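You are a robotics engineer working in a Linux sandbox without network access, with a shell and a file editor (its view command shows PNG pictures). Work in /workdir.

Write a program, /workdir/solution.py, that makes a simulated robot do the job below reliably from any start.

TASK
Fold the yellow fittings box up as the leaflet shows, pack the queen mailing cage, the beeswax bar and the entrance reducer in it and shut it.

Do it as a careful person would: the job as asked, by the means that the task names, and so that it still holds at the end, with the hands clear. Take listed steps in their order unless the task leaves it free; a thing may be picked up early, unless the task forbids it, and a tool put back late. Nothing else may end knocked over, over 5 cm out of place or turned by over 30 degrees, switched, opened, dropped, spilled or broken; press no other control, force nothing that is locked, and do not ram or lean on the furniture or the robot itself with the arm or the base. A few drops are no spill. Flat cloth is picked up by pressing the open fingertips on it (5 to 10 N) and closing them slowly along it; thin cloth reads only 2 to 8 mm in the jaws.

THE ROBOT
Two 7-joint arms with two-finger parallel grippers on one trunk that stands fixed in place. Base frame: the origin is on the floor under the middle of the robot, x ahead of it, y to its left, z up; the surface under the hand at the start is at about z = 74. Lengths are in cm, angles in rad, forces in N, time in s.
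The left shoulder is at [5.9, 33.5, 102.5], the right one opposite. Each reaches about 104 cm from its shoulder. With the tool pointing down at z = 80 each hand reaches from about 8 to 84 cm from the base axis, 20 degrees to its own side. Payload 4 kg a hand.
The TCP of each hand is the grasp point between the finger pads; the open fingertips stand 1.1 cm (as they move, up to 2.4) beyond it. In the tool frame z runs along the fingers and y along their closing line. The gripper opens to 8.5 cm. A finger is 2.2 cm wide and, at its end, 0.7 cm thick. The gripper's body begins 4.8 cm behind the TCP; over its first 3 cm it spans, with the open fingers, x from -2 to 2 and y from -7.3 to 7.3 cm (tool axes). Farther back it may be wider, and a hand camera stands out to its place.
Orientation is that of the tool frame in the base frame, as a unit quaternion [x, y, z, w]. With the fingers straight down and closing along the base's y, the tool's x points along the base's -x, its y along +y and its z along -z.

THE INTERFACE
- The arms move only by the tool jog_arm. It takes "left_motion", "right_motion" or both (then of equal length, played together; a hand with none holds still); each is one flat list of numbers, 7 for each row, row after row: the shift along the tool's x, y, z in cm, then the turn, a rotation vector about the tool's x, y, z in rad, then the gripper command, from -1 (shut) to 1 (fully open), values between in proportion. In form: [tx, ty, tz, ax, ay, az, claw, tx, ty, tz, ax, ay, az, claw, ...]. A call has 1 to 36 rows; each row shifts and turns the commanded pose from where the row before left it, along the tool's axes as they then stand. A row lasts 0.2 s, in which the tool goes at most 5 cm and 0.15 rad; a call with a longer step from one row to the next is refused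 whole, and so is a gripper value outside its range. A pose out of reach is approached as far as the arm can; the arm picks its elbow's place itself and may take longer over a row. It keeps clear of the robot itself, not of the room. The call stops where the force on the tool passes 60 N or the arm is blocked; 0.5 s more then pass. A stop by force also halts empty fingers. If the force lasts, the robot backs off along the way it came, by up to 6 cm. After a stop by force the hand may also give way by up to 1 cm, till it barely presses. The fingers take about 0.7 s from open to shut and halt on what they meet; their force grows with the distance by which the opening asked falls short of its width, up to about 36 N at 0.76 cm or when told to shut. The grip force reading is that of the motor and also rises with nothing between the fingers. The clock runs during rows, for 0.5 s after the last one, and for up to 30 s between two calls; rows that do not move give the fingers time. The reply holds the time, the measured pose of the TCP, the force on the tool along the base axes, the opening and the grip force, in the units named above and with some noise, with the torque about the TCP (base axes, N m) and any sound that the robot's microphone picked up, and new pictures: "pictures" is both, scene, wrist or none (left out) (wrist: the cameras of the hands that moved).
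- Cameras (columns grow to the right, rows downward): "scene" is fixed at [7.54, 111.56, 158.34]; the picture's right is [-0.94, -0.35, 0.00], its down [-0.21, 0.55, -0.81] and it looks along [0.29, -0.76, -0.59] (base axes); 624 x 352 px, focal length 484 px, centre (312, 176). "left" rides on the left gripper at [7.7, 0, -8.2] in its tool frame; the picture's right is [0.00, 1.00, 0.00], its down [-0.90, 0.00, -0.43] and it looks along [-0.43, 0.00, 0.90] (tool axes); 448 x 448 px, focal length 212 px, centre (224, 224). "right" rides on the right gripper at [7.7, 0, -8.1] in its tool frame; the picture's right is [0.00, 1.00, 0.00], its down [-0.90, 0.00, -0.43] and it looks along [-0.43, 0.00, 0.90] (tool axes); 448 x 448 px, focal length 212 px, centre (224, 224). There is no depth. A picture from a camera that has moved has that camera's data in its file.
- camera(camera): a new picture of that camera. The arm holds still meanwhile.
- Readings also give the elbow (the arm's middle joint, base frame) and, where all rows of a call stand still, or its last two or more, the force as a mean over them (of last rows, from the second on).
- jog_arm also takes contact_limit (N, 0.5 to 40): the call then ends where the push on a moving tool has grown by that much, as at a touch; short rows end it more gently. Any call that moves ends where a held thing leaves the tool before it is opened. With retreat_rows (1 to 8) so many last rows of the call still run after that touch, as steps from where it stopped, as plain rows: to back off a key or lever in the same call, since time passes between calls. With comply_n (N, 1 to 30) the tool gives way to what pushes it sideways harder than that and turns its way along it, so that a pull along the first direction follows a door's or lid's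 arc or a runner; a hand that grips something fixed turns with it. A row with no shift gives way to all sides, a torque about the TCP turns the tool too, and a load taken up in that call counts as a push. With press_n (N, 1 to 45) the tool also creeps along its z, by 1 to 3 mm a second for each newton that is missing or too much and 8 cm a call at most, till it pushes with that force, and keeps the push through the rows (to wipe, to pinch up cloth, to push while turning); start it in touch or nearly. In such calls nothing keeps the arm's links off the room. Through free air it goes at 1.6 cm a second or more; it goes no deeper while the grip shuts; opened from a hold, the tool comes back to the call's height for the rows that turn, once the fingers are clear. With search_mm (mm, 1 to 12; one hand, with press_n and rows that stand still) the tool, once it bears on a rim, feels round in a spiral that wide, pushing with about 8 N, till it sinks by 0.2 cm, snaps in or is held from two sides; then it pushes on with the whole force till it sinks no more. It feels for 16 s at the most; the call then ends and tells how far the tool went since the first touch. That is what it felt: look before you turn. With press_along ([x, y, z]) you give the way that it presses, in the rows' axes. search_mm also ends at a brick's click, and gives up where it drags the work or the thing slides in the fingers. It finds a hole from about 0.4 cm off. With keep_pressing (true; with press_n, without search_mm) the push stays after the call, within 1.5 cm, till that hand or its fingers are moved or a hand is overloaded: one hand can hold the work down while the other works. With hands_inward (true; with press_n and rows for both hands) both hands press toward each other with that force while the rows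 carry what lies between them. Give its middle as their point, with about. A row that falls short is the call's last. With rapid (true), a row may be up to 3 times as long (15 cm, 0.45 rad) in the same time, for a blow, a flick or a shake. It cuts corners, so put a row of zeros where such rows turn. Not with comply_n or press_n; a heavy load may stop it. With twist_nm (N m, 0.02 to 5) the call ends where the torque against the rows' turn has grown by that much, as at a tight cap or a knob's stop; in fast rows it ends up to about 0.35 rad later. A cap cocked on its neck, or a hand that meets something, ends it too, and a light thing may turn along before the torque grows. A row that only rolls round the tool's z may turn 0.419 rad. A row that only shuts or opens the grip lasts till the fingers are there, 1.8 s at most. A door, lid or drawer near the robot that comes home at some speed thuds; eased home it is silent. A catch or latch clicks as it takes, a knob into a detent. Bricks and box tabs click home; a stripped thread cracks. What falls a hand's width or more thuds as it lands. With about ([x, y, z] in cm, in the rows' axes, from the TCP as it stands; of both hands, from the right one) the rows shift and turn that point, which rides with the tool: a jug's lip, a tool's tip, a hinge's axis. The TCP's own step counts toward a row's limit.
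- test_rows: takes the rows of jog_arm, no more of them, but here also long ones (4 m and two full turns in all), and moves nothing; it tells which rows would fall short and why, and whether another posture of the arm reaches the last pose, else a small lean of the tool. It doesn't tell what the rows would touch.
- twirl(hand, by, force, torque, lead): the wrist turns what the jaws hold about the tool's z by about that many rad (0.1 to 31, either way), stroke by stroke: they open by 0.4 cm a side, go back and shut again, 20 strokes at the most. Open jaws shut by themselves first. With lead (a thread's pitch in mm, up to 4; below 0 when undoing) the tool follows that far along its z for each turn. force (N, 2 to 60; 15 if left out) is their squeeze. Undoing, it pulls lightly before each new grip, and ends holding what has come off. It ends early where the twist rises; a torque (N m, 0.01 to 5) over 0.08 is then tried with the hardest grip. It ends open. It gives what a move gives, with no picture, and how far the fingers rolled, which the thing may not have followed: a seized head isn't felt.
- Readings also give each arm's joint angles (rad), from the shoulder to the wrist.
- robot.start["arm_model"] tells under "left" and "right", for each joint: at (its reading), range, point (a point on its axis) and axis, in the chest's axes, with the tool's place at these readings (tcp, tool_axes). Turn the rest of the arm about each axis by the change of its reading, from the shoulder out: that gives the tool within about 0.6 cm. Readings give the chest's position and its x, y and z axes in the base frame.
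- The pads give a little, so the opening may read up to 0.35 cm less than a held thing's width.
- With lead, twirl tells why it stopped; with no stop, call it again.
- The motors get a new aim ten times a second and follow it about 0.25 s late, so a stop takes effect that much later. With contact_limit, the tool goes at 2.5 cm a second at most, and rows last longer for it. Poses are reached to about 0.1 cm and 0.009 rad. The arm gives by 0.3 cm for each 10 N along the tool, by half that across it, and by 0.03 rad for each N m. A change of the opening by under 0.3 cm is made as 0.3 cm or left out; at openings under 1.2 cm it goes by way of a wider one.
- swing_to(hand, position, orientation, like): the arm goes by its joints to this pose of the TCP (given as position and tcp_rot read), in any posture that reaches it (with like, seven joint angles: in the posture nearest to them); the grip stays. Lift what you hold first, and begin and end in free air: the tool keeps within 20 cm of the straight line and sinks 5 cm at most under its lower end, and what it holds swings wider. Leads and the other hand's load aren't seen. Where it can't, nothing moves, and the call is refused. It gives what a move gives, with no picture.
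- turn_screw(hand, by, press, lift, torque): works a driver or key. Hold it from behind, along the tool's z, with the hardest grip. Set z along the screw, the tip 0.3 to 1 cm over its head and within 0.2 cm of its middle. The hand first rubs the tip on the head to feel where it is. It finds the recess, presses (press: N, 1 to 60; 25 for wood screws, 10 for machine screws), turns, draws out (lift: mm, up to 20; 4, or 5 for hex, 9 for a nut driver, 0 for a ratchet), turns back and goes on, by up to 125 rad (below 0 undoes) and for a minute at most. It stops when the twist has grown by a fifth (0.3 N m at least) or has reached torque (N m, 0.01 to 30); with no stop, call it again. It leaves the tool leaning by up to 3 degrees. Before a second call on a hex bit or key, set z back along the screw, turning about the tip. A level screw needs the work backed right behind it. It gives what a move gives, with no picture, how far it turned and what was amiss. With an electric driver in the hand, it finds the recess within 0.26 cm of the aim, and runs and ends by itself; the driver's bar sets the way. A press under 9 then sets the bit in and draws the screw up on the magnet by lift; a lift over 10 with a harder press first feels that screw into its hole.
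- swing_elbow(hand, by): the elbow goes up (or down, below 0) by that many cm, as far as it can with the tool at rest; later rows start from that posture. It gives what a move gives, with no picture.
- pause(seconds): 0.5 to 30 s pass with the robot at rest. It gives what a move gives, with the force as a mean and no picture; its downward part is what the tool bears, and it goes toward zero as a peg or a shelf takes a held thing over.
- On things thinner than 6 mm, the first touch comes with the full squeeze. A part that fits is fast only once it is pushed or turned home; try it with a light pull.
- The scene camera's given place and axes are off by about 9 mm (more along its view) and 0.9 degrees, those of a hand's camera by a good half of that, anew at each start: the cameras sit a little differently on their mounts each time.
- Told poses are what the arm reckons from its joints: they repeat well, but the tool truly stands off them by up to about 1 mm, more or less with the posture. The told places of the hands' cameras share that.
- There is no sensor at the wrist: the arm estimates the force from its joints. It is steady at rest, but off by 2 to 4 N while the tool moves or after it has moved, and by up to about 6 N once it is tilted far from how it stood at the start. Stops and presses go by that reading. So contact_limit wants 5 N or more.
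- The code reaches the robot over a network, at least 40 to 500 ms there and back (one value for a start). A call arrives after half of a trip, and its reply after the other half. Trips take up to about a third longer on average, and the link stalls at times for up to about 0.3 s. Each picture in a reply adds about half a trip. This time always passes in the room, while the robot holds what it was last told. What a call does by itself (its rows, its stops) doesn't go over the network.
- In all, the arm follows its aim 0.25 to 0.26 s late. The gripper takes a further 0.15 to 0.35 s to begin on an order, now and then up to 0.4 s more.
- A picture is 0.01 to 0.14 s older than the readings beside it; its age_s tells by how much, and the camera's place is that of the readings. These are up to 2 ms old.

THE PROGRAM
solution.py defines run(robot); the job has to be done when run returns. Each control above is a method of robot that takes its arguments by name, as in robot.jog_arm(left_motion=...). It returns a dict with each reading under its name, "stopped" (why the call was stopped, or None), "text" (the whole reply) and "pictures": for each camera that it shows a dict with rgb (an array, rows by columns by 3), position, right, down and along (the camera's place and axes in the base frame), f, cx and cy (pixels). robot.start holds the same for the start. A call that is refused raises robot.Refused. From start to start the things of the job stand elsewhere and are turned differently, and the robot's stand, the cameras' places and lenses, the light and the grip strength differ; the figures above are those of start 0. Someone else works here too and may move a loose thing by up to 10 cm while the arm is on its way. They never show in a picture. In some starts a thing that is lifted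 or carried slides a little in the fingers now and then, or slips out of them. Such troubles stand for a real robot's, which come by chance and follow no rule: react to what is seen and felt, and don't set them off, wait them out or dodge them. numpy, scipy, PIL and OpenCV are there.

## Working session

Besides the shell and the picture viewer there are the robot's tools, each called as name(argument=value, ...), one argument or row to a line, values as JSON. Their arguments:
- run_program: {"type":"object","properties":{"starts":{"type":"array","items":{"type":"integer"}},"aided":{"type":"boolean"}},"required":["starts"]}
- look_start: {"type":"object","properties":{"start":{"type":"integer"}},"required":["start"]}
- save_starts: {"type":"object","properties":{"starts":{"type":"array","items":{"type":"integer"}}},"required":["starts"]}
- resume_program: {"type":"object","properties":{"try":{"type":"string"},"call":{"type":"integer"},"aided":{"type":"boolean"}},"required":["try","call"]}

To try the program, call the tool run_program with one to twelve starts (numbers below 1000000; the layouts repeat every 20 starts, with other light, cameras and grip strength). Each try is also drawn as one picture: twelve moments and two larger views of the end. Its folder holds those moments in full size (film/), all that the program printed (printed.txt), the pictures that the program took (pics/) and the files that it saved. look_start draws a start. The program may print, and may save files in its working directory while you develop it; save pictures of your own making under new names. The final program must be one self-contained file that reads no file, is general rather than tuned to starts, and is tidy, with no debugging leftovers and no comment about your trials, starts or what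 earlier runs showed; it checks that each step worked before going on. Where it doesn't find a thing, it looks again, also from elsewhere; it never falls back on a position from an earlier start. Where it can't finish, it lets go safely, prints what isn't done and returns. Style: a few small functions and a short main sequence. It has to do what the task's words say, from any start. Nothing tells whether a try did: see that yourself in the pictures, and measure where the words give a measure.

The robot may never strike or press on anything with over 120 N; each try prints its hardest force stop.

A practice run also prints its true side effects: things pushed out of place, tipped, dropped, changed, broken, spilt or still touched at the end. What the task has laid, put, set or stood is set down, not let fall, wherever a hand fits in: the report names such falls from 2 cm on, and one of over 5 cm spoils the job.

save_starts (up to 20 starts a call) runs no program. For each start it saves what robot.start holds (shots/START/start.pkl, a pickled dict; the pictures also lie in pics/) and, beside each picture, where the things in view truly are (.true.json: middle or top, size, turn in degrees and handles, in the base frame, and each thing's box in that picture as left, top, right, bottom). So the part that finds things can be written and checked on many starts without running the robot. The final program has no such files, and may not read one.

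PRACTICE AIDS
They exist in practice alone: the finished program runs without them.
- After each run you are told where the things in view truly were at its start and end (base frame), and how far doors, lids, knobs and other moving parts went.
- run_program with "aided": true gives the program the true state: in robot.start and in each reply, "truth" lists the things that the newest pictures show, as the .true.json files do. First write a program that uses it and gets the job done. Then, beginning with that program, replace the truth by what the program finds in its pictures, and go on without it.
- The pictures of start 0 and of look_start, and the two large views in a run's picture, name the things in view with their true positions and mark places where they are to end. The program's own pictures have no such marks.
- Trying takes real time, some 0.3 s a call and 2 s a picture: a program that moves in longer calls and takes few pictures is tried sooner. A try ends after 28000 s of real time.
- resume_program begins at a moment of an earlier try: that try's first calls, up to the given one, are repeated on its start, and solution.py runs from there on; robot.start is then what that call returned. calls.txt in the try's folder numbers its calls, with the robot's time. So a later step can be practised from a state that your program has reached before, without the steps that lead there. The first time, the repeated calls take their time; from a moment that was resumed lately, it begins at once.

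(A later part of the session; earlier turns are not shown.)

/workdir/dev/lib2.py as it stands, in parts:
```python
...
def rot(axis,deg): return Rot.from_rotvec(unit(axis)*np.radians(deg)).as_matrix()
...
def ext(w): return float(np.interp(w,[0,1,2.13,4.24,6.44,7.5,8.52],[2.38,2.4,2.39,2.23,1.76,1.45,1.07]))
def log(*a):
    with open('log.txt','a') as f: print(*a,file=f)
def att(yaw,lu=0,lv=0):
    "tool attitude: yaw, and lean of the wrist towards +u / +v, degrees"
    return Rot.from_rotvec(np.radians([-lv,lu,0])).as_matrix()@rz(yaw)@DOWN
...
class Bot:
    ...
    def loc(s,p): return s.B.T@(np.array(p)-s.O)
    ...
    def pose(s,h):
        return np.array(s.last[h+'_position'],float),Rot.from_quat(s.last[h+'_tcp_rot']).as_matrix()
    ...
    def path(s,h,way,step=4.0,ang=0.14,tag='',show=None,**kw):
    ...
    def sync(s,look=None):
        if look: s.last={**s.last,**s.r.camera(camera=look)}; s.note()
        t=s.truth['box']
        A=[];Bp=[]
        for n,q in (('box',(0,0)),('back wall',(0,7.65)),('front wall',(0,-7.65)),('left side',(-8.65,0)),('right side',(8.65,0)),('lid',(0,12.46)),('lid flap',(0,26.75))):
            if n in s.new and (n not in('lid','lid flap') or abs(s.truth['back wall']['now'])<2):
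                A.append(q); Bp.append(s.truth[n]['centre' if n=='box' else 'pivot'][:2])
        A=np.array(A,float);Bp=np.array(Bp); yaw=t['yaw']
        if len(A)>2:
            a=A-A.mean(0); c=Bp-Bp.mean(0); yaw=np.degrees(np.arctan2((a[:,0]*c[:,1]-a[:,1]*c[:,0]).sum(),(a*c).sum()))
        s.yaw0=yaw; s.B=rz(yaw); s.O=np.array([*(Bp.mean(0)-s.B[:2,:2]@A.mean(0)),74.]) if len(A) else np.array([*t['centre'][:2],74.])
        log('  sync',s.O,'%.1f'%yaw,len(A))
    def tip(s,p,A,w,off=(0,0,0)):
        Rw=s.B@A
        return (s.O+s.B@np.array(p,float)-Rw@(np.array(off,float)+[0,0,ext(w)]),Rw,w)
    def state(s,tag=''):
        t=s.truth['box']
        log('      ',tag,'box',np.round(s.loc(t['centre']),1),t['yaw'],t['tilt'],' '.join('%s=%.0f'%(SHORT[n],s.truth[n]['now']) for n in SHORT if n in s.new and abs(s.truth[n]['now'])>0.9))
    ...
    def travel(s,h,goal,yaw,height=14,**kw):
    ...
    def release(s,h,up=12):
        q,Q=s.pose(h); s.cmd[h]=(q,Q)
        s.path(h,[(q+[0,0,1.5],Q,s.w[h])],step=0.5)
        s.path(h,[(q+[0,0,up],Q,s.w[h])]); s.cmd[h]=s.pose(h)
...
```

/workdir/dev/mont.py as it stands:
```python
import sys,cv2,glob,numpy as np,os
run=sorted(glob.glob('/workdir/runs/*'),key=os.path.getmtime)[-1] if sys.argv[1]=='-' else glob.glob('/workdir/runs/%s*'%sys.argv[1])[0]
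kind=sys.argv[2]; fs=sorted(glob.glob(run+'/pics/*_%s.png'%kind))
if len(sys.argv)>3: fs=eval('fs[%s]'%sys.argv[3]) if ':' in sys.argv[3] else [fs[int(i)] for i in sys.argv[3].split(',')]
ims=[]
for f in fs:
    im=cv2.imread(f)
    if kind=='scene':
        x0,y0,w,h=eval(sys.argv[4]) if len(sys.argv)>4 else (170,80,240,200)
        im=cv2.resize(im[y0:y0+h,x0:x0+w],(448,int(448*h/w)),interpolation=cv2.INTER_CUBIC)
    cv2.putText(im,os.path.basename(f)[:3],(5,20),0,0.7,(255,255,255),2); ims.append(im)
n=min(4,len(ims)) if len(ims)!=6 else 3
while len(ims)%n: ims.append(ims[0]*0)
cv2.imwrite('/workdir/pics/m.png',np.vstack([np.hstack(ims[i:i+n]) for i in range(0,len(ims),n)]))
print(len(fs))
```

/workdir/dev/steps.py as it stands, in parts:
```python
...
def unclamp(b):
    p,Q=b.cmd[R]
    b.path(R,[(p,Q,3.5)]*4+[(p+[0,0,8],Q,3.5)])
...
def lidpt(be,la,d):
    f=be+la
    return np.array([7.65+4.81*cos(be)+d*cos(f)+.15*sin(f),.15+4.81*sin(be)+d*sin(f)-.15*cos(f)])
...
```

View /workdir/pics/m.png

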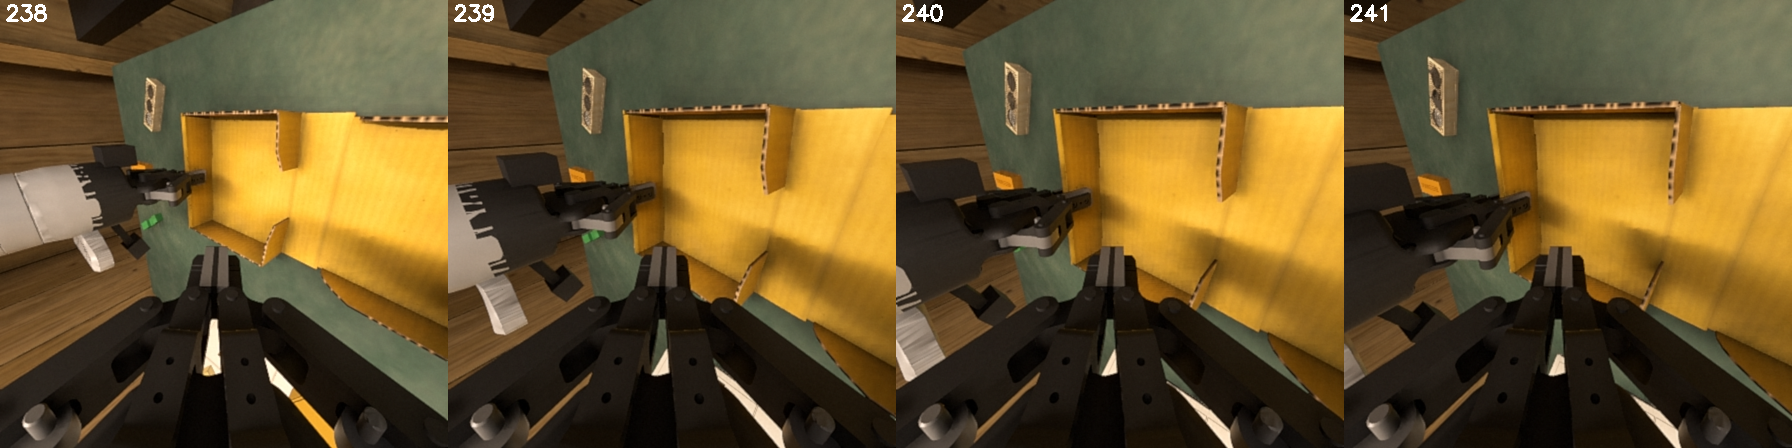

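```bash
cd /workdir; cat >> dev/steps.py <<'E'
def lidup(b,yaw=270,width=14.44):
    A=att(yaw); off=(-1.1*np.sign(A[1,0]),0,0)
    T=lambda v,z:b.tip([0,v,z],A,3,off)
    e=12.46+width
    b.travel(L,T(e+1,0.8),yaw,height=9)
    b.path(L,[T(e+1,-0.6)],step=.2,contact_limit=5,tag='table')
    z0=b.loc(b.pose(L)[0])[2]-ext(3)
    b.path(L,[T(e-.7,z0)],step=.4,tag='bite',show='wrist')
    def E(be,la,dz,bite):
        v,z=lidpt(be,la,width); return T(v-bite,z-dz+z0)
    b.path(L,[E(0,4,0,.7),E(0,10,0,.65),E(1,18,0,.5),E(3,26,0,.3)],step=.8,tag='lift',show='wrist')
    b.path(L,[E(10,32,0.2,.2),E(20,36,.6,.1),E(32,38,1.2,0)],step=1,tag='70',show='wrist')
    b.path(L,[E(45,40,1.5,0),E(58,45,1.5,0)],step=2,tag='103',show='wrist')
    return T
E
dev/mk <<'E'
def run(robot):
    b=Bot(robot); b.sync(L); b.state(); b.w[R]=0
    T=lidup(b); log('MARK',b.n)
    for be,la,d in ((68,45,11.5),(76,44,9),(84,44,7),(90,45,7),(90,55,7)):
        b.path(L,[T(*lidpt(be,la,d))]*3,step=1,tag='%d,%d'%(be,la),show='both')
E
```

```text
(no output)
```

resume_program(
  try="026_start4",
  call=177,
  aided=true,
)

```text
start 4: the program ran to its end; ended at 405 s after 12 calls; force stops 0; side effects: kit box front is still touched; kit box inner is still touched; picture: runs/029_start4/film.png
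truly, at the start (base frame, cm): yellow fittings box middle [47.4, 15.6, 74.1], turned -6.0 degrees; queen mailing cage middle [33.2, -6.2, 75.0], turned -26.0 degrees; yellow fittings box inside top [47.5, 15.8, 74.3], turned -6.0 degrees; beeswax bar middle [46.7, -16.1, 74.9], turned -89.0 degrees; entrance reducer middle [60.6, -15.0, 74.9], turned -58.0 degrees; yellow fittings box back wall middle [48.4, 25.6, 74.1], turned to -0.0 degrees (shut 90.0, open 0.0); yellow fittings box right back ear middle [59.4, 24.5, 74.1], turned to 0.0 degrees (shut 90.0, open 0.0); yellow fittings box lid middle [49.4, 35.1, 74.1], turned to 0.0 degrees (shut 90.0, open 0.0); yellow fittings box right lid wing middle [59.4, 34.5, 74.1], turned to 0.0 degrees (shut 90.0, open 0.0); fittings box leaflet middle [75.2, 34.6, 87.3], turned -77.0 degrees; yellow fittings box right side middle [58.5, 14.5, 74.1], turned to 0.0 degrees (shut 90.0, open 0.0); yellow fittings box left back ear middle [37.4, 26.7, 74.1], turned to 0.0 degrees (shut 90.0, open 0.0); yellow fittings box left lid wing middle [39.4, 36.4, 74.1], turned to 0.0 degrees (shut 90.0, open 0.0); yellow fittings box lid flap middle [50.3, 44.2, 74.1], turned to 0.0 degrees (shut 90.0, open 0.0); yellow fittings box inner wall middle [45.9, 0.2, 74.1], turned to 0.0 degrees (shut 90.0, open 0.0); yellow fittings box left side middle [36.4, 16.7, 74.1], turned to 0.0 degrees (shut 90.0, open 0.0)
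truly, at the end (base frame, cm): yellow fittings box middle [43.3, 16.4, 74.2], turned 0.0 degrees; queen mailing cage middle [33.2, -6.2, 75.0], turned -26.0 degrees; yellow fittings box inside top [43.3, 16.5, 74.3], turned 0.0 degrees; beeswax bar middle [46.7, -16.1, 74.9], turned -89.0 degrees; entrance reducer middle [60.6, -15.0, 74.9], turned -58.0 degrees; yellow fittings box wall top middle [43.4, 9.0, 79.0], turned to 88.1 degrees (shut 90.0, open 0.0); yellow fittings box inner wall middle [43.4, 9.3, 76.6], turned to 92.5 degrees (shut 90.0, open 0.0); yellow fittings box front wall middle [43.4, 8.7, 76.6], turned to 89.7 degrees (shut 90.0, open 0.0); yellow fittings box right front ear middle [49.1, 9.0, 76.6], turned to 89.6 degrees (shut 90.0, open 0.0); yellow fittings box right side middle [52.0, 16.4, 76.6], turned to 89.4 degrees (shut 90.0, open 0.0); yellow fittings box left back ear middle [37.3, 23.9, 76.6], turned to 84.2 degrees (shut 90.0, open 0.0); yellow fittings box left side middle [34.7, 16.3, 76.6], turned to 89.4 degrees (shut 90.0, open 0.0); yellow fittings box right back ear middle [49.3, 24.0, 76.6], turned to 84.5 degrees (shut 90.0, open 0.0); yellow fittings box back wall middle [43.3, 26.4, 74.2], turned to -0.3 degrees (shut 90.0, open 0.0); yellow fittings box lid middle [43.3, 35.6, 76.5], turned to 19.2 degrees (shut 90.0, open 0.0); yellow fittings box left lid wing middle [35.1, 35.3, 78.3], turned to 91.6 degrees (shut 90.0, open 0.0)
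truly, parts that move: yellow fittings box back wall turns from 90 (shut) to 0 (open) degrees: -0 at the start, -0.5 to -0 on the way, -0.3 at the end; yellow fittings box right back ear turns from 90 (shut) to 0 (open) degrees: 0 at the start, 0 to 84.6 on the way, 84.5 at the end; yellow fittings box lid turns from 90 (shut) to 0 (open) degrees: 0 at the start, 0 to 58 on the way, 19.2 at the end; yellow fittings box right lid wing turns from 90 (shut) to 0 (open) degrees: 0 at the start, 0 to 91.4 on the way, 91.3 at the end; yellow fittings box right side turns from 90 (shut) to 0 (open) degrees: 0 at the start, 0 to 89.4 on the way, 89.4 at the end; yellow fittings box left back ear turns from 90 (shut) to 0 (open) degrees: 0 at the start, 0 to 84.2 on the way, 84.2 at the end; yellow fittings box left lid wing turns from 90 (shut) to 0 (open) degrees: 0 at the start, 0 to 91.6 on the way, 91.6 at the end; yellow fittings box lid flap turns from 90 (shut) to 0 (open) degrees: 0 at the start, 0 to 96.5 on the way, 96.5 at the end
```

```bash
cd /workdir; dev/l; tail -1 $(ls -dt runs/* | head -1)/calls.txt; python3 dev/mont.py - scene -4:
```

```text
  sync [43.34 16.36 74.  ] 0.3 7
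        box [-0.   0.   0.2] 0.0 0 nS=89 fS=89 fFE=90 nBE=84 fBE=85 FW=90 WT=88 IW=92 FL=96
2 table l tip [-0.02 28.98  0.05] err [0. 0. 0.] 0.004 F [0.3 1.2 1.4] w 3.0 touch elb [ 29.  46. 135.]
3 bite l tip [ 0.06 27.56  0.11] err [0.05 0.25 0.06] 0.004 F [-0.9  7.  -0.9] w 3.0  elb [ 29.  44. 136.]
        box [ 0.1 -0.4  0.1] 0.0 0 nS=89 fS=89 fFE=90 fBE=85 FW=90 WT=88 IW=92 FL=96 nW=92 fW=91
4 lift l tip [-0.01 26.09  7.36] err [-0.02  0.13  0.04] 0.004 F [-0.4  4.9 -2.8] w 3.0  elb [ 24.  42. 139.]
        box [ 0.1 -0.3  0.2] 0.0 0 nS=89 fS=89 fFE=90 fBE=85 FW=90 WT=88 IW=92 LID=13 FL=96 nW=92 fW=91
5 70 l tip [-0.02 17.85 15.12] err [-0.02 -0.06  0.05] 0.005 F [-2.8  2.6 -3.3] w 3.0  elb [ 19.  38. 142.]
        box [-0.   0.   0.3] 0.0 1 nS=89 fS=89 fFE=90 fBE=85 FW=90 WT=88 IW=92 LID=58 FL=96 nW=92 fW=91
6 103 l tip [-0.01  8.15 16.92] err [-0.01 -0.05  0.04] 0.005 F [-1.5  1.8 -1. ] w 3.0  elb [ 20.  35. 142.]
        box [-0.   0.   0.2] 0.0 0 nS=89 fS=89 fFE=90 nBE=84 fBE=84 FW=90 WT=88 IW=92 LID=19 nW=92
MARK 6
7 68,45 l tip [-0.04  6.18 15.27] err [-0.04 -0.01  0.01] 0.004 F [-0.9  2.1 -0.3] w 3.0  elb [ 21.  34. 142.]
        box [-0.   0.   0.2] 0.0 0 nS=89 fS=89 fFE=90 nBE=84 fBE=84 FW=90 WT=88 IW=92 LID=19 nW=92
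8 76,44 l tip [ 0.    5.46 12.73] err [ 0.   -0.08  0.04] 0.004 F [-0.5  2.2  0.1] w 3.0  elb [ 23.  34. 141.]
        box [-0.   0.   0.2] 0.0 0 nS=89 fS=89 fFE=90 nBE=84 fBE=84 FW=90 WT=88 IW=92 LID=19 nW=92
9 84,44 l tip [-0.02  4.97 10.57] err [-0.02 -0.09  0.02] 0.004 F [-1.4  1.9 -1. ] w 3.0  elb [ 25.  33. 140.]
        box [-0.   0.   0.2] 0.0 0 nS=89 fS=89 fFE=90 nBE=84 fBE=84 FW=90 WT=88 IW=92 LID=19 nW=92
10 90,45 l tip [-0.02  3.89 10.05] err [-0.02 -0.01  0.03] 0.004 F [ 1.1  1.9 -1.5] w 3.0  elb [ 25.  33. 140.]
        box [-0.   0.   0.2] 0.0 0 nS=89 fS=89 fFE=90 nBE=84 fBE=84 FW=90 WT=88 IW=92 LID=19 nW=92
11 90,55 l tip [0.   3.02 9.13] err [ 0.   -0.08  0.03] 0.004 F [-1.   2.1 -1. ] w 3.0  elb [ 26.  32. 140.]
        box [-0.   0.   0.2] 0.0 0 nS=89 fS=89 fFE=90 nBE=84 fBE=84 FW=90 WT=88 IW=92 LID=19 nW=92
189 404.7 s jog_arm
4
```

View /workdir/pics/m.png

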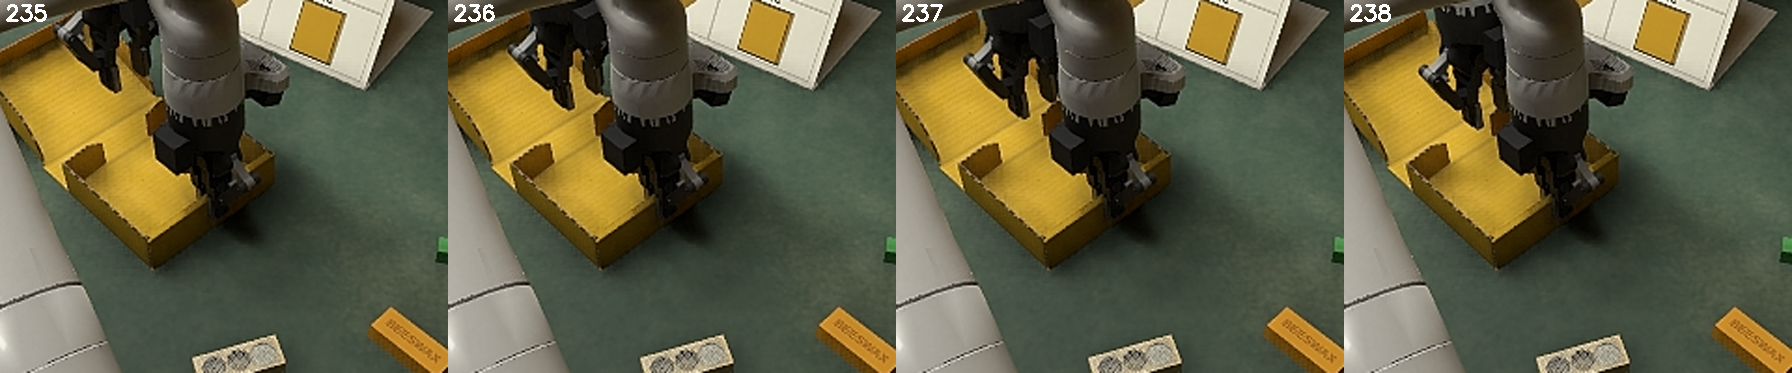

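```bash
cd /workdir; cat >> dev/steps.py <<'E'
def tilt(b,t):
    Q=rot([1,0,0],t); o=np.array([0,-7.8,0])
    b.path(R,[b.tip(o+Q@(np.array([0,-7.32,2.2])-o),Q@att(-180),0)],step=1,ang=.05,tag='tilt',show='wrist')
def P(b,p,lean,u=0): return b.tip([u,*p],att(180,0,lean),0,(0,.7*np.clip(lean/15,0,1),0))
E
dev/mk <<'E'
def run(robot):
    b=Bot(robot); b.sync(L); b.state(); b.w[R]=0
    b.travel(L,P(b,(31,1.6),50),180,height=9,tag='behind')
    tilt(b,11)
    b.path(L,[P(b,(24.5,1.6),50)],step=2,tag='under',show='wrist')
    tilt(b,0); log('MARK',b.n)
    b.path(L,[P(b,lidpt(t*.58,t*.42,12.3),50) for t in range(20,71,10)],step=2,tag='70',show='wrist')
    for be,la,d,lean in ((55,35,11,50),(68,37,9,50),(80,38,7,45),(89,38,6,40),(90,48,6,35)):
        b.path(L,[P(b,lidpt(be,la,d),lean)]*3,step=1,tag='%d,%d'%(be,la),show='both')
E
```

```text
(no output)
```

resume_program(
  try="026_start4",
  call=177,
  aided=true,
)

```text
start 4: the program ran to its end; ended at 406 s after 11 calls; force stops 0; side effects: kit box front is still touched; kit box inner is still touched; kit box lid is still touched; kit box flap is still touched; picture: runs/030_start4/film.png
truly, at the start (base frame, cm): yellow fittings box middle [47.4, 15.6, 74.1], turned -6.0 degrees; queen mailing cage middle [33.2, -6.2, 75.0], turned -26.0 degrees; yellow fittings box inside top [47.5, 15.8, 74.3], turned -6.0 degrees; beeswax bar middle [46.7, -16.1, 74.9], turned -89.0 degrees; entrance reducer middle [60.6, -15.0, 74.9], turned -58.0 degrees; yellow fittings box back wall middle [48.4, 25.6, 74.1], turned to -0.0 degrees (shut 90.0, open 0.0); yellow fittings box right back ear middle [59.4, 24.5, 74.1], turned to 0.0 degrees (shut 90.0, open 0.0); yellow fittings box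 lid middle [49.4, 35.1, 74.1], turned to 0.0 degrees (shut 90.0, open 0.0); yellow fittings box right lid wing middle [59.4, 34.5, 74.1], turned to 0.0 degrees (shut 90.0, open 0.0); fittings box leaflet middle [75.2, 34.6, 87.3], turned -77.0 degrees; yellow fittings box right side middle [58.5, 14.5, 74.1], turned to 0.0 degrees (shut 90.0, open 0.0); yellow fittings box left back ear middle [37.4, 26.7, 74.1], turned to 0.0 degrees (shut 90.0, open 0.0); yellow fittings box left lid wing middle [39.4, 36.4, 74.1], turned to 0.0 degrees (shut 90.0, open 0.0); yellow fittings box lid flap middle [50.3, 44.2, 74.1], turned to 0.0 degrees (shut 90.0, open 0.0); yellow fittings box inner wall middle [45.9, 0.2, 74.1], turned to 0.0 degrees (shut 90.0, open 0.0); yellow fittings box left side middle [36.4, 16.7, 74.1], turned to 0.0 degrees (shut 90.0, open 0.0)
truly, at the end (base frame, cm): yellow fittings box middle [43.5, 16.0, 74.1], turned 0.0 degrees; queen mailing cage middle [33.2, -6.2, 75.0], turned -26.0 degrees; yellow fittings box inside top [43.5, 16.2, 74.3], turned 0.0 degrees; beeswax bar middle [46.7, -16.1, 74.9], turned -89.0 degrees; entrance reducer middle [60.6, -15.0, 74.9], turned -58.0 degrees; yellow fittings box wall top middle [43.5, 8.6, 79.0], turned to 88.1 degrees (shut 90.0, open 0.0); yellow fittings box inner wall middle [43.5, 9.0, 76.6], turned to 92.5 degrees (shut 90.0, open 0.0); yellow fittings box front wall middle [43.5, 8.3, 76.6], turned to 89.5 degrees (shut 90.0, open 0.0); yellow fittings box lid middle [43.5, 19.6, 84.9], turned to 33.6 degrees (shut 90.0, open 0.0); yellow fittings box right front ear middle [49.3, 8.6, 76.6], turned to 89.6 degrees (shut 90.0, open 0.0); yellow fittings box back wall middle [43.5, 23.6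, 76.6], turned to 90.7 degrees (shut 90.0, open 0.0); yellow fittings box lid flap middle [43.5, 14.0, 89.5], turned to 94.9 degrees (shut 90.0, open 0.0); yellow fittings box left lid wing middle [35.4, 17.9, 84.1], turned to 91.5 degrees (shut 90.0, open 0.0); yellow fittings box right lid wing middle [51.7, 17.9, 84.1], turned to 91.3 degrees (shut 90.0, open 0.0); yellow fittings box left back ear middle [37.5, 23.2, 76.6], turned to 92.1 degrees (shut 90.0, open 0.0); yellow fittings box right back ear middle [49.5, 23.2, 76.6], turned to 92.1 degrees (shut 90.0, open 0.0)
truly, parts that move: yellow fittings box back wall turns from 90 (shut) to 0 (open) degrees: -0 at the start, -0 to 90.7 on the way, 90.7 at the end; yellow fittings box right back ear turns from 90 (shut) to 0 (open) degrees: 0 at the start, 0 to 92.1 on the way, 92.1 at the end; yellow fittings box lid turns from 90 (shut) to 0 (open) degrees: 0 at the start, -0.3 to 33.6 on the way, 33.6 at the end; yellow fittings box right lid wing turns from 90 (shut) to 0 (open) degrees: 0 at the start, 0 to 91.3 on the way, 91.3 at the end; yellow fittings box right side turns from 90 (shut) to 0 (open) degrees: 0 at the start, 0 to 89.4 on the way, 89.4 at the end; yellow fittings box left back ear turns from 90 (shut) to 0 (open) degrees: 0 at the start, 0 to 92.1 on the way, 92.1 at the end; yellow fittings box left lid wing turns from 90 (shut) to 0 (open) degrees: 0 at the start, 0 to 91.6 on the way, 91.5 at the end; yellow fittings box lid flap turns from 90 (shut) to 0 (open) degrees: 0 at the start, 0 to 96.5 on the way, 94.9 at the end
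```

```bash
cd /workdir; dev/l; tail -1 $(ls -dt runs/* | head -1)/calls.txt; python3 dev/mont.py - left -4:
```

```text
  sync [43.34 16.36 74.  ] 0.3 7
        box [-0.   0.   0.2] 0.0 0 nS=89 fS=89 fFE=90 nBE=84 fBE=85 FW=90 WT=88 IW=92 FL=96
1 behind l tip [-0.08 31.38  1.21] err [-0.09 -0.07  0.15] 0.003 F [-0.1  2.6 -0.3] w 0.0  elb [ 16.  72. 113.]
2 tilt r tip [ 0.06 -7.85  2.26] err [ 0.06 -0.1   0.03] 0.002 F [ 0.7 -1.1 -1.1] w 0.97  elb [ 17.   0. 126.]
        box [-0.  -0.3  1.6] 0.0 11 nS=89 fS=89 fFE=90 nBE=84 fBE=85 FW=90 WT=88 IW=92 FL=96 nW=92
3 under l tip [ 0.   24.85  1.15] err [-0.   -0.1   0.09] 0.003 F [-2.1  4.7 -0.3] w 0.0  elb [ 18.  72. 115.]
        box [ 0.1 -0.3  1.5] 0.0 10 nS=89 fS=89 fFE=90 fBE=85 FW=90 WT=88 IW=92 FL=96 nW=92 fW=91
4 tilt r tip [ 0.07 -7.4   2.23] err [ 0.07 -0.07  0.05] 0.005 F [-0.  -3.8  0.9] w 0.97  elb [ 15.   3. 122.]
        box [ 0.1 -0.1  0.2] 0.0 0 nS=89 fS=89 fFE=90 fBE=85 FW=90 WT=88 IW=92 LID=6 FL=96 nW=92 fW=91
MARK 4
5 70 l tip [ 0.02 16.06 14.36] err [ 0.01 -0.05  0.12] 0.005 F [ 0.6  4.4 -2. ] w 0.0  elb [ 17.  67. 125.]
        box [0.1 0.  0.3] 0.0 1 nS=89 fS=89 fFE=90 FW=90 WT=88 IW=92 BW=52 LID=12 FL=96 nW=92 fW=91
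6 55,35 l tip [-0.03 11.   14.62] err [-0.04 -0.01  0.07] 0.003 F [-2.6  6.9  0.6] w 0.0  elb [ 19.  65. 126.]
        box [ 0.1 -0.1  0.2] 0.0 0 nS=89 fS=89 fFE=90 FW=90 WT=88 IW=92 BW=72 LID=9 FL=96 nW=92 fW=91
7 68,37 l tip [-0.01  7.7  12.93] err [-0.01 -0.02  0.12] 0.003 F [-0.9  4.4  1.2] w 0.0  elb [ 21.  65. 125.]
        box [ 0.1 -0.1  0.2] 0.0 0 nS=89 fS=89 fFE=90 FW=90 WT=88 IW=92 BW=86 LID=8 FL=96 nW=92 fW=91
8 80,38 l tip [-0.04  5.89 10.74] err [-0.04  0.07  0.1 ] 0.002 F [-1.2  5.4  0.9] w 0.0  elb [ 24.  62. 127.]
        box [ 0.1 -0.1  0.2] 0.0 0 fS=89 fFE=90 nBE=90 FW=90 WT=88 IW=92 BW=90 LID=18 FL=96 nW=92 fW=91
9 89,38 l tip [0.   4.82 9.48] err [-0.    0.04  0.1 ] 0.002 F [ 0.2  5.3 -0.4] w 0.0  elb [ 26.  59. 129.]
        box [ 0.1 -0.2  0.2] 0.0 0 fFE=90 nBE=90 fBE=90 FW=90 WT=88 IW=92 BW=90 LID=33 FL=96 nW=92 fW=91
10 90,48 l tip [0.12 4.43 9.4 ] err [0.12 0.55 0.73] 0.006 F [-6.1 18.9 16.4] w 0.0  elb [ 26.  55. 132.]
        box [ 0.2 -0.4  0.1] 0.0 0 fFE=90 nBE=92 fBE=92 FW=90 WT=88 IW=92 BW=91 LID=34 FL=95 nW=92 fW=91
188 405.7 s jog_arm
4
```

View /workdir/pics/m.png

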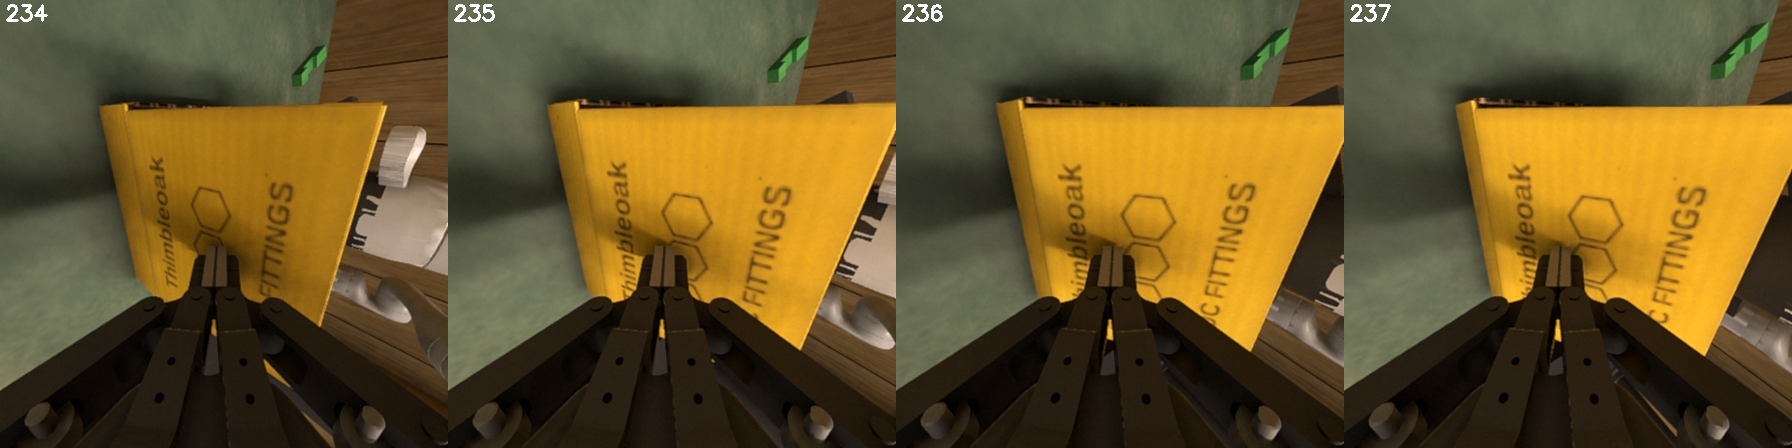

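```bash
cd /workdir; dev/mk <<'E'
def run(robot):
    b=Bot(robot); b.sync(L); b.state(); b.w[R]=0
    unclamp(b)
    A=att(-270,0,-20); off=(-1.1*-1,0,0); off=(1.1*np.sign(A[1,0]),0,0)
    b.travel(R,b.tip([0,-8.6,1.5],A,7,off),-270,height=11,tag='stop',show='wrist')
    b.path(R,[b.tip([0,-7.85,1.5],A,7,off)],tag='stop',show='wrist'); log(b.last['right_joint angles'])
    b.path(L,[P(b,lidpt(t,8,12.3),50) for t in range(10,61,10)],step=2,tag='70',show='wrist')
    for be,la,d,lean in ((75,8,11,50),(90,10,9,45),(90,30,9,35),(90,50,9,25),(90,65,9,15),(90,73,9,10),(90,80,9,5),(90,86,9,0),(90,91,9,0),(90,95,9,0)):
        b.path(L,[P(b,lidpt(be,la,d),lean)]*3,step=1,tag='%d,%d'%(be,la),show='both')
    b.release(L,3); b.sync(L); b.state()
    b.release(L,10); b.sync(L); b.state()
E
```

```text
(no output)
```

resume_program(
  try="030_start4",
  call=182,
  aided=true,
)

```text
start 4: the program crashed; ended at 394 s after 1 calls; force stops 0; side effects: kit box front is still touched; kit box inner is still touched; kit box lid is still touched; picture: runs/031_start4/film.png
truly, at the start (base frame, cm): yellow fittings box middle [47.4, 15.6, 74.1], turned -6.0 degrees; queen mailing cage middle [33.2, -6.2, 75.0], turned -26.0 degrees; yellow fittings box inside top [47.5, 15.8, 74.3], turned -6.0 degrees; beeswax bar middle [46.7, -16.1, 74.9], turned -89.0 degrees; entrance reducer middle [60.6, -15.0, 74.9], turned -58.0 degrees; yellow fittings box back wall middle [48.4, 25.6, 74.1], turned to -0.0 degrees (shut 90.0, open 0.0); yellow fittings box right back ear middle [59.4, 24.5, 74.1], turned to 0.0 degrees (shut 90.0, open 0.0); yellow fittings box lid middle [49.4, 35.1, 74.1], turned to 0.0 degrees (shut 90.0, open 0.0); yellow fittings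 box right lid wing middle [59.4, 34.5, 74.1], turned to 0.0 degrees (shut 90.0, open 0.0); fittings box leaflet middle [75.2, 34.6, 87.3], turned -77.0 degrees; yellow fittings box right side middle [58.5, 14.5, 74.1], turned to 0.0 degrees (shut 90.0, open 0.0); yellow fittings box left back ear middle [37.4, 26.7, 74.1], turned to 0.0 degrees (shut 90.0, open 0.0); yellow fittings box left lid wing middle [39.4, 36.4, 74.1], turned to 0.0 degrees (shut 90.0, open 0.0); yellow fittings box lid flap middle [50.3, 44.2, 74.1], turned to 0.0 degrees (shut 90.0, open 0.0); yellow fittings box inner wall middle [45.9, 0.2, 74.1], turned to 0.0 degrees (shut 90.0, open 0.0); yellow fittings box left side middle [36.4, 16.7, 74.1], turned to 0.0 degrees (shut 90.0, open 0.0)
truly, at the end (base frame, cm): yellow fittings box middle [43.4, 16.3, 74.2], turned 0.0 degrees; queen mailing cage middle [33.2, -6.2, 75.0], turned -26.0 degrees; yellow fittings box inside top [43.4, 16.5, 74.3], turned 0.0 degrees; beeswax bar middle [46.7, -16.1, 74.9], turned -89.0 degrees; entrance reducer middle [60.6, -15.0, 74.9], turned -58.0 degrees; yellow fittings box wall top middle [43.4, 9.0, 79.0], turned to 88.1 degrees (shut 90.0, open 0.0); yellow fittings box inner wall middle [43.4, 9.3, 76.6], turned to 92.5 degrees (shut 90.0, open 0.0); yellow fittings box front wall middle [43.4, 8.6, 76.6], turned to 90.0 degrees (shut 90.0, open 0.0); yellow fittings box lid flap middle [43.3, 42.0, 79.9], turned to 96.5 degrees (shut 90.0, open 0.0); yellow fittings box right front ear middle [49.2, 9.0, 76.6], turned to 89.6 degrees (shut 90.0, open 0.0); yellow fittings box lid middle [43.4, 35.7, 76.5], turned to 5.9 degrees (shut 90.0, open 0.0); yellow fittings box left lid wing middle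 [35.2, 35.6, 78.3], turned to 91.6 degrees (shut 90.0, open 0.0); yellow fittings box right lid wing middle [51.5, 35.6, 78.3], turned to 91.3 degrees (shut 90.0, open 0.0); yellow fittings box right side middle [52.1, 16.3, 76.6], turned to 89.4 degrees (shut 90.0, open 0.0); yellow fittings box left side middle [34.7, 16.3, 76.6], turned to 89.4 degrees (shut 90.0, open 0.0); yellow fittings box right back ear middle [49.4, 23.9, 76.6], turned to 84.6 degrees (shut 90.0, open 0.0)
truly, parts that move: yellow fittings box back wall turns from 90 (shut) to 0 (open) degrees: -0 at the start, -0 to -0 on the way, -0 at the end; yellow fittings box right back ear turns from 90 (shut) to 0 (open) degrees: 0 at the start, 0 to 84.6 on the way, 84.6 at the end; yellow fittings box lid turns from 90 (shut) to 0 (open) degrees: 0 at the start, -0.3 to 5.9 on the way, 5.9 at the end; yellow fittings box right lid wing turns from 90 (shut) to 0 (open) degrees: 0 at the start, 0 to 91.3 on the way, 91.3 at the end; yellow fittings box right side turns from 90 (shut) to 0 (open) degrees: 0 at the start, 0 to 89.4 on the way, 89.4 at the end; yellow fittings box left back ear turns from 90 (shut) to 0 (open) degrees: 0 at the start, 0 to 84.2 on the way, 84.2 at the end; yellow fittings box left lid wing turns from 90 (shut) to 0 (open) degrees: 0 at the start, 0 to 91.6 on the way, 91.6 at the end; yellow fittings box lid flap turns from 90 (shut) to 0 (open) degrees: 0 at the start, 0 to 96.5 on the way, 96.5 at the end
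Traceback (most recent call last):
  File "solution.py", line 251, in run
    b=Bot(robot); b.sync(L); b.state(); b.w[R]=0
                  ~~~~~~^^^
  File "solution.py", line 75, in sync
    if n in s.new and (n not in('lid','lid flap') or abs(s.truth['back wall']['now'])<2):
                                                         ~~~~~~~^^^^^^^^^^^^^
KeyError: 'back wall'
```

```bash
cd /workdir; dev/l; tail -1 $(ls -dt runs/* | head -1)/calls.txt; python3 dev/mont.py - left -8:
```

```text
183 393.9 s camera
1cat: /workdir/runs/031_start4/log.txt: No such file or directory
```

View /workdir/pics/m.png

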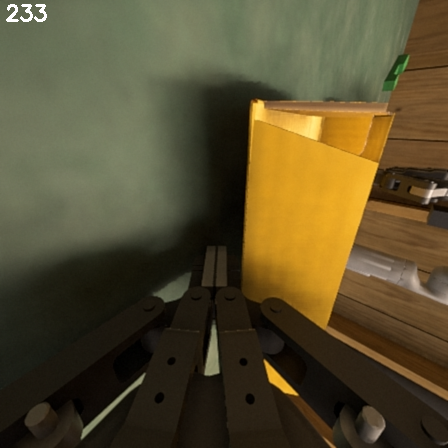

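```bash
cd /workdir; sed -i "s/,('lid',(0,12.46)),('lid flap',(0,26.75))):/):/; s/ and (n not in('lid','lid flap') or abs(s.truth\['back wall'\]\['now'\])<2):/:/" dev/lib2.py solution.py; grep -n "if n in s.new" solution.py
```

```text
75:            if n in s.new:
87:        log('      ',tag,'box',np.round(s.loc(t['centre']),1),t['yaw'],t['tilt'],' '.join('%s=%.0f'%(SHORT[n],s.truth[n]['now']) for n in SHORT if n in s.new and abs(s.truth[n]['now'])>0.9))
```

resume_program(
  try="030_start4",
  call=182,
  aided=true,
)

```text
start 4: the program ran to its end; ended at 429 s after 22 calls; force stops 1, the hardest at 68 N; side effects: kit box inner is still touched; kit box lid is still touched; picture: runs/032_start4/film.png
truly, at the start (base frame, cm): yellow fittings box middle [47.4, 15.6, 74.1], turned -6.0 degrees; queen mailing cage middle [33.2, -6.2, 75.0], turned -26.0 degrees; yellow fittings box inside top [47.5, 15.8, 74.3], turned -6.0 degrees; beeswax bar middle [46.7, -16.1, 74.9], turned -89.0 degrees; entrance reducer middle [60.6, -15.0, 74.9], turned -58.0 degrees; yellow fittings box back wall middle [48.4, 25.6, 74.1], turned to -0.0 degrees (shut 90.0, open 0.0); yellow fittings box right back ear middle [59.4, 24.5, 74.1], turned to 0.0 degrees (shut 90.0, open 0.0); yellow fittings box lid middle [49.4, 35.1, 74.1], turned to 0.0 degrees (shut 90.0, open 0.0); yellow fittings box right lid wing middle [59.4, 34.5, 74.1], turned to 0.0 degrees (shut 90.0, open 0.0); fittings box leaflet middle [75.2, 34.6, 87.3], turned -77.0 degrees; yellow fittings box right side middle [58.5, 14.5, 74.1], turned to 0.0 degrees (shut 90.0, open 0.0); yellow fittings box left back ear middle [37.4, 26.7, 74.1], turned to 0.0 degrees (shut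 90.0, open 0.0); yellow fittings box left lid wing middle [39.4, 36.4, 74.1], turned to 0.0 degrees (shut 90.0, open 0.0); yellow fittings box lid flap middle [50.3, 44.2, 74.1], turned to 0.0 degrees (shut 90.0, open 0.0); yellow fittings box inner wall middle [45.9, 0.2, 74.1], turned to 0.0 degrees (shut 90.0, open 0.0); yellow fittings box left side middle [36.4, 16.7, 74.1], turned to 0.0 degrees (shut 90.0, open 0.0)
truly, at the end (base frame, cm): yellow fittings box middle [43.7, 11.2, 82.0], turned 0.0 degrees; queen mailing cage middle [33.2, -6.2, 75.0], turned -26.0 degrees; yellow fittings box inside top [43.7, 11.0, 82.1], turned 0.0 degrees; beeswax bar middle [46.7, -16.1, 74.9], turned -89.0 degrees; entrance reducer middle [60.6, -15.0, 74.9], turned -58.0 degrees; yellow fittings box wall top middle [43.7, 6.6, 74.5], turned to 84.3 degrees (shut 90.0, open 0.0); yellow fittings box inner wall middle [43.7, 8.9, 74.9], turned to 94.8 degrees (shut 90.0, open 0.0); yellow fittings box front wall middle [43.7, 9.0, 74.2], turned to 89.5 degrees (shut 90.0, open 0.0); yellow fittings box back wall middle [43.7, 10.5, 92.0], turned to 9.9 degrees (shut 90.0, open 0.0); yellow fittings box left back ear middle [37.7, 8.6, 89.5], turned to 84.5 degrees (shut 90.0, open 0.0); yellow fittings box right back ear middle [49.7, 8.5, 89.5], turned to 84.6 degrees (shut 90.0, open 0.0); yellow fittings box left side middle [35.0, 8.8, 81.9], turned to 89.3 degrees (shut 90.0, open 0.0); yellow fittings box lid middle [43.7, 8.3, 101.3], turned to 2.0 degrees (shut 90.0, open 0.0); yellow fittings box right side middle [52.3, 8.7, 81.9], turned to 89.3 degrees (shut 90.0, open 0.0); yellow fittings box left lid wing middle [35.5, 6.5, 101.2], turned to 91.5 degrees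 (shut 90.0, open 0.0); yellow fittings box right lid wing middle [51.8, 6.4, 101.2], turned to 91.2 degrees (shut 90.0, open 0.0)
truly, parts that move: yellow fittings box back wall turns from 90 (shut) to 0 (open) degrees: -0 at the start, -0 to 21.8 on the way, 9.9 at the end; yellow fittings box right back ear turns from 90 (shut) to 0 (open) degrees: 0 at the start, 0 to 84.7 on the way, 84.6 at the end; yellow fittings box lid turns from 90 (shut) to 0 (open) degrees: 0 at the start, -2 to 7.5 on the way, 2 at the end; yellow fittings box right lid wing turns from 90 (shut) to 0 (open) degrees: 0 at the start, 0 to 91.3 on the way, 91.2 at the end; yellow fittings box right side turns from 90 (shut) to 0 (open) degrees: 0 at the start, 0 to 89.4 on the way, 89.3 at the end; yellow fittings box left back ear turns from 90 (shut) to 0 (open) degrees: 0 at the start, 0 to 84.7 on the way, 84.5 at the end; yellow fittings box left lid wing turns from 90 (shut) to 0 (open) degrees: 0 at the start, 0 to 91.6 on the way, 91.5 at the end; yellow fittings box lid flap turns from 90 (shut) to 0 (open) degrees: 0 at the start, 0 to 96.5 on the way, 96.2 at the end
```

```bash
cd /workdir; dev/l; tail -1 $(ls -dt runs/* | head -1)/calls.txt; python3 dev/mont.py - left -8:
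```

```text
  sync [43.43 16.29 74.  ] -0.1 4
        box [-0.   0.   0.2] 0.0 0 nS=89 fS=89 fFE=90 nBE=84 fBE=85 FW=90 WT=88 IW=92 LID=6 FL=96 fW=91
2 stop r tip [ 0.08 -9.39  4.12] err [0.08 0.37 2.49] 0.047 F [-8.  -6.  46.7] w 8.8  elb [ 18.   1. 124.]
        box [-0.  -0.4  0.7] 0.0 4 nS=89 fS=89 fFE=90 FW=89 WT=86 IW=93 BW=2 LID=2 FL=96 nW=92 fW=91
  TRAVEL off right [0.08 0.37 2.49] 0.04739726386298188 [1.265, 1.021, 1.089, 1.806, -1.478, 1.185, -1.117]
   STOP stopped in row 1 (right hand): the force on the tool passed its limit at 68 N (the readings are from after the stop); the commanded pose is now the measured one
4 stop r tip [ 0.13 -8.8   1.3 ] err [0.12 0.06 0.22] 0.005 F [-0.6 -0.9  1.3] w 6.84  elb [ 17.   2. 122.]
        box [0.1 0.1 0.7] 0.0 4 nS=89 fS=89 fFE=90 fBE=84 FW=89 WT=86 IW=93 BW=3 LID=3 FL=96 fW=91
[1.283, 1.066, 1.075, 1.782, -1.482, 1.148, -1.157]
5 70 l tip [-0.01 15.23 15.15] err [-0.01 -0.02  0.02] 0.004 F [-1.   5.4 -1.1] w 0.0  elb [ 17.  66. 126.]
        box [0.1 0.4 4.3] 0.0 30 nS=89 fS=89 nBE=85 fBE=85 FW=89 WT=86 BW=22 LID=8 FL=96 fW=91
6 75,8 l tip [-0.05 10.85 15.24] err [-0.05  0.01  0.08] 0.004 F [-1.9  5.3 -0.2] w 0.0  elb [ 19.  65. 126.]
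        box [0.2 0.6 5.4] 0.0 44 nS=89 nBE=85 fBE=85 FW=89 WT=86 IW=93 BW=17 LID=5 FL=96 nW=92 fW=91
7 90,10 l tip [-0.01  6.75 13.39] err [-0.02  0.02  0.03] 0.003 F [-0.1  3.9 -1.7] w 0.0  elb [ 22.  62. 128.]
        box [0.2 0.3 6.3] 0.0 54 nS=89 fS=89 nBE=85 fBE=85 FW=89 WT=86 IW=93 BW=16 LID=5 nW=92 fW=91
8 90,30 l tip [ 0.01  3.84 12.45] err [ 0.01 -0.02  0.02] 0.001 F [-2.2  4.   0.8] w 0.0  elb [ 24.  55. 133.]
        box [ 0.2 -0.4  7.1] 0.0 67 nS=89 fS=89 nBE=84 fBE=85 FW=89 WT=86 IW=93 BW=15 LID=4 nW=92 fW=91
9 90,50 l tip [ 0.    1.46 10.56] err [ 0.   -0.02 -0.01] 0.003 F [-0.7  3.7  0. ] w 0.0  elb [ 26.  47. 136.]
        box [ 0.2 -3.4  8.1] 0.0 93 nS=89 fS=89 nBE=84 fBE=85 FW=89 WT=86 IW=93 BW=14 LID=3 nW=92 fW=91
10 90,65 l tip [0.06 0.22 8.75] err [ 0.06 -0.01  0.03] 0.001 F [-2.2  3.2 -0.4] w 0.0  elb [ 28.  40. 138.]
        box [ 0.2 -3.   7.8] 0.0 89 nS=89 fS=89 nBE=84 fBE=85 FW=89 WT=86 IW=93 BW=14 LID=3 nW=92 fW=91
11 90,73 l tip [-0.04 -0.48  7.67] err [-0.04 -0.01  0.01] 0.008 F [-0.5  2.8 -1. ] w 0.0  elb [ 28.  37. 138.]
        box [ 0.2 -3.9  8.3] 0.0 96 nS=89 fS=89 nBE=84 fBE=85 FW=89 WT=86 IW=93 BW=12 LID=2 nW=92 fW=91
12 90,80 l tip [ 0.06 -1.    6.66] err [ 0.05 -0.04  0.01] 0.004 F [-0.5  2.1 -0.4] w 0.0  elb [ 29.  33. 138.]
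        box [ 0.3 -5.7  8.3] -1.0 96 nS=89 fS=89 nBE=84 fBE=85 FW=89 WT=86 IW=94 BW=8 nW=92 fW=91
13 90,86 l tip [ 0.06 -1.29  5.85] err [0.05 0.03 0.11] 0.006 F [-1.2  2.7  0.2] w 0.0  elb [ 30.  30. 137.]
        box [ 0.3 -6.4  8.6] -1.0 101 nS=89 fS=89 nBE=84 fBE=85 FW=89 WT=85 IW=94 BW=1 LID=-2 nW=92 fW=91
14 90,91 l tip [ 0.02 -1.32  5.08] err [0.01 0.04 0.13] 0.008 F [0.4 3.1 1.5] w 0.0  elb [ 30.  30. 137.]
        box [ 0.3 -6.5  8.6] 0.0 101 nS=89 fS=89 nBE=84 fBE=85 FW=90 WT=85 IW=94 LID=-2 nW=92 fW=91
15 90,95 l tip [-0.   -1.27  4.5 ] err [-0.01  0.08  0.17] 0.010 F [1.  3.6 2. ] w 0.0  elb [ 30.  30. 137.]
        box [ 0.3 -6.5  8.6] 0.0 101 nS=89 fS=89 nBE=84 fBE=85 FW=90 WT=84 IW=95 LID=-2 nW=92 fW=91
  sync [43.68 10.02 74.  ] -0.4 5
        box [ 0.  -0.   8.5] 0.0 100 nS=89 fS=89 nBE=84 fBE=85 FW=90 WT=84 IW=95 BW=2 LID=-1 nW=92 fW=91
  sync [43.68 11.18 74.  ] -0.3 5
        box [0. 0. 8.] 0.0 92 nS=89 fS=89 nBE=84 fBE=85 FW=90 WT=84 IW=95 BW=10 LID=2 nW=92 fW=91
204 428.6 s camera
8
```

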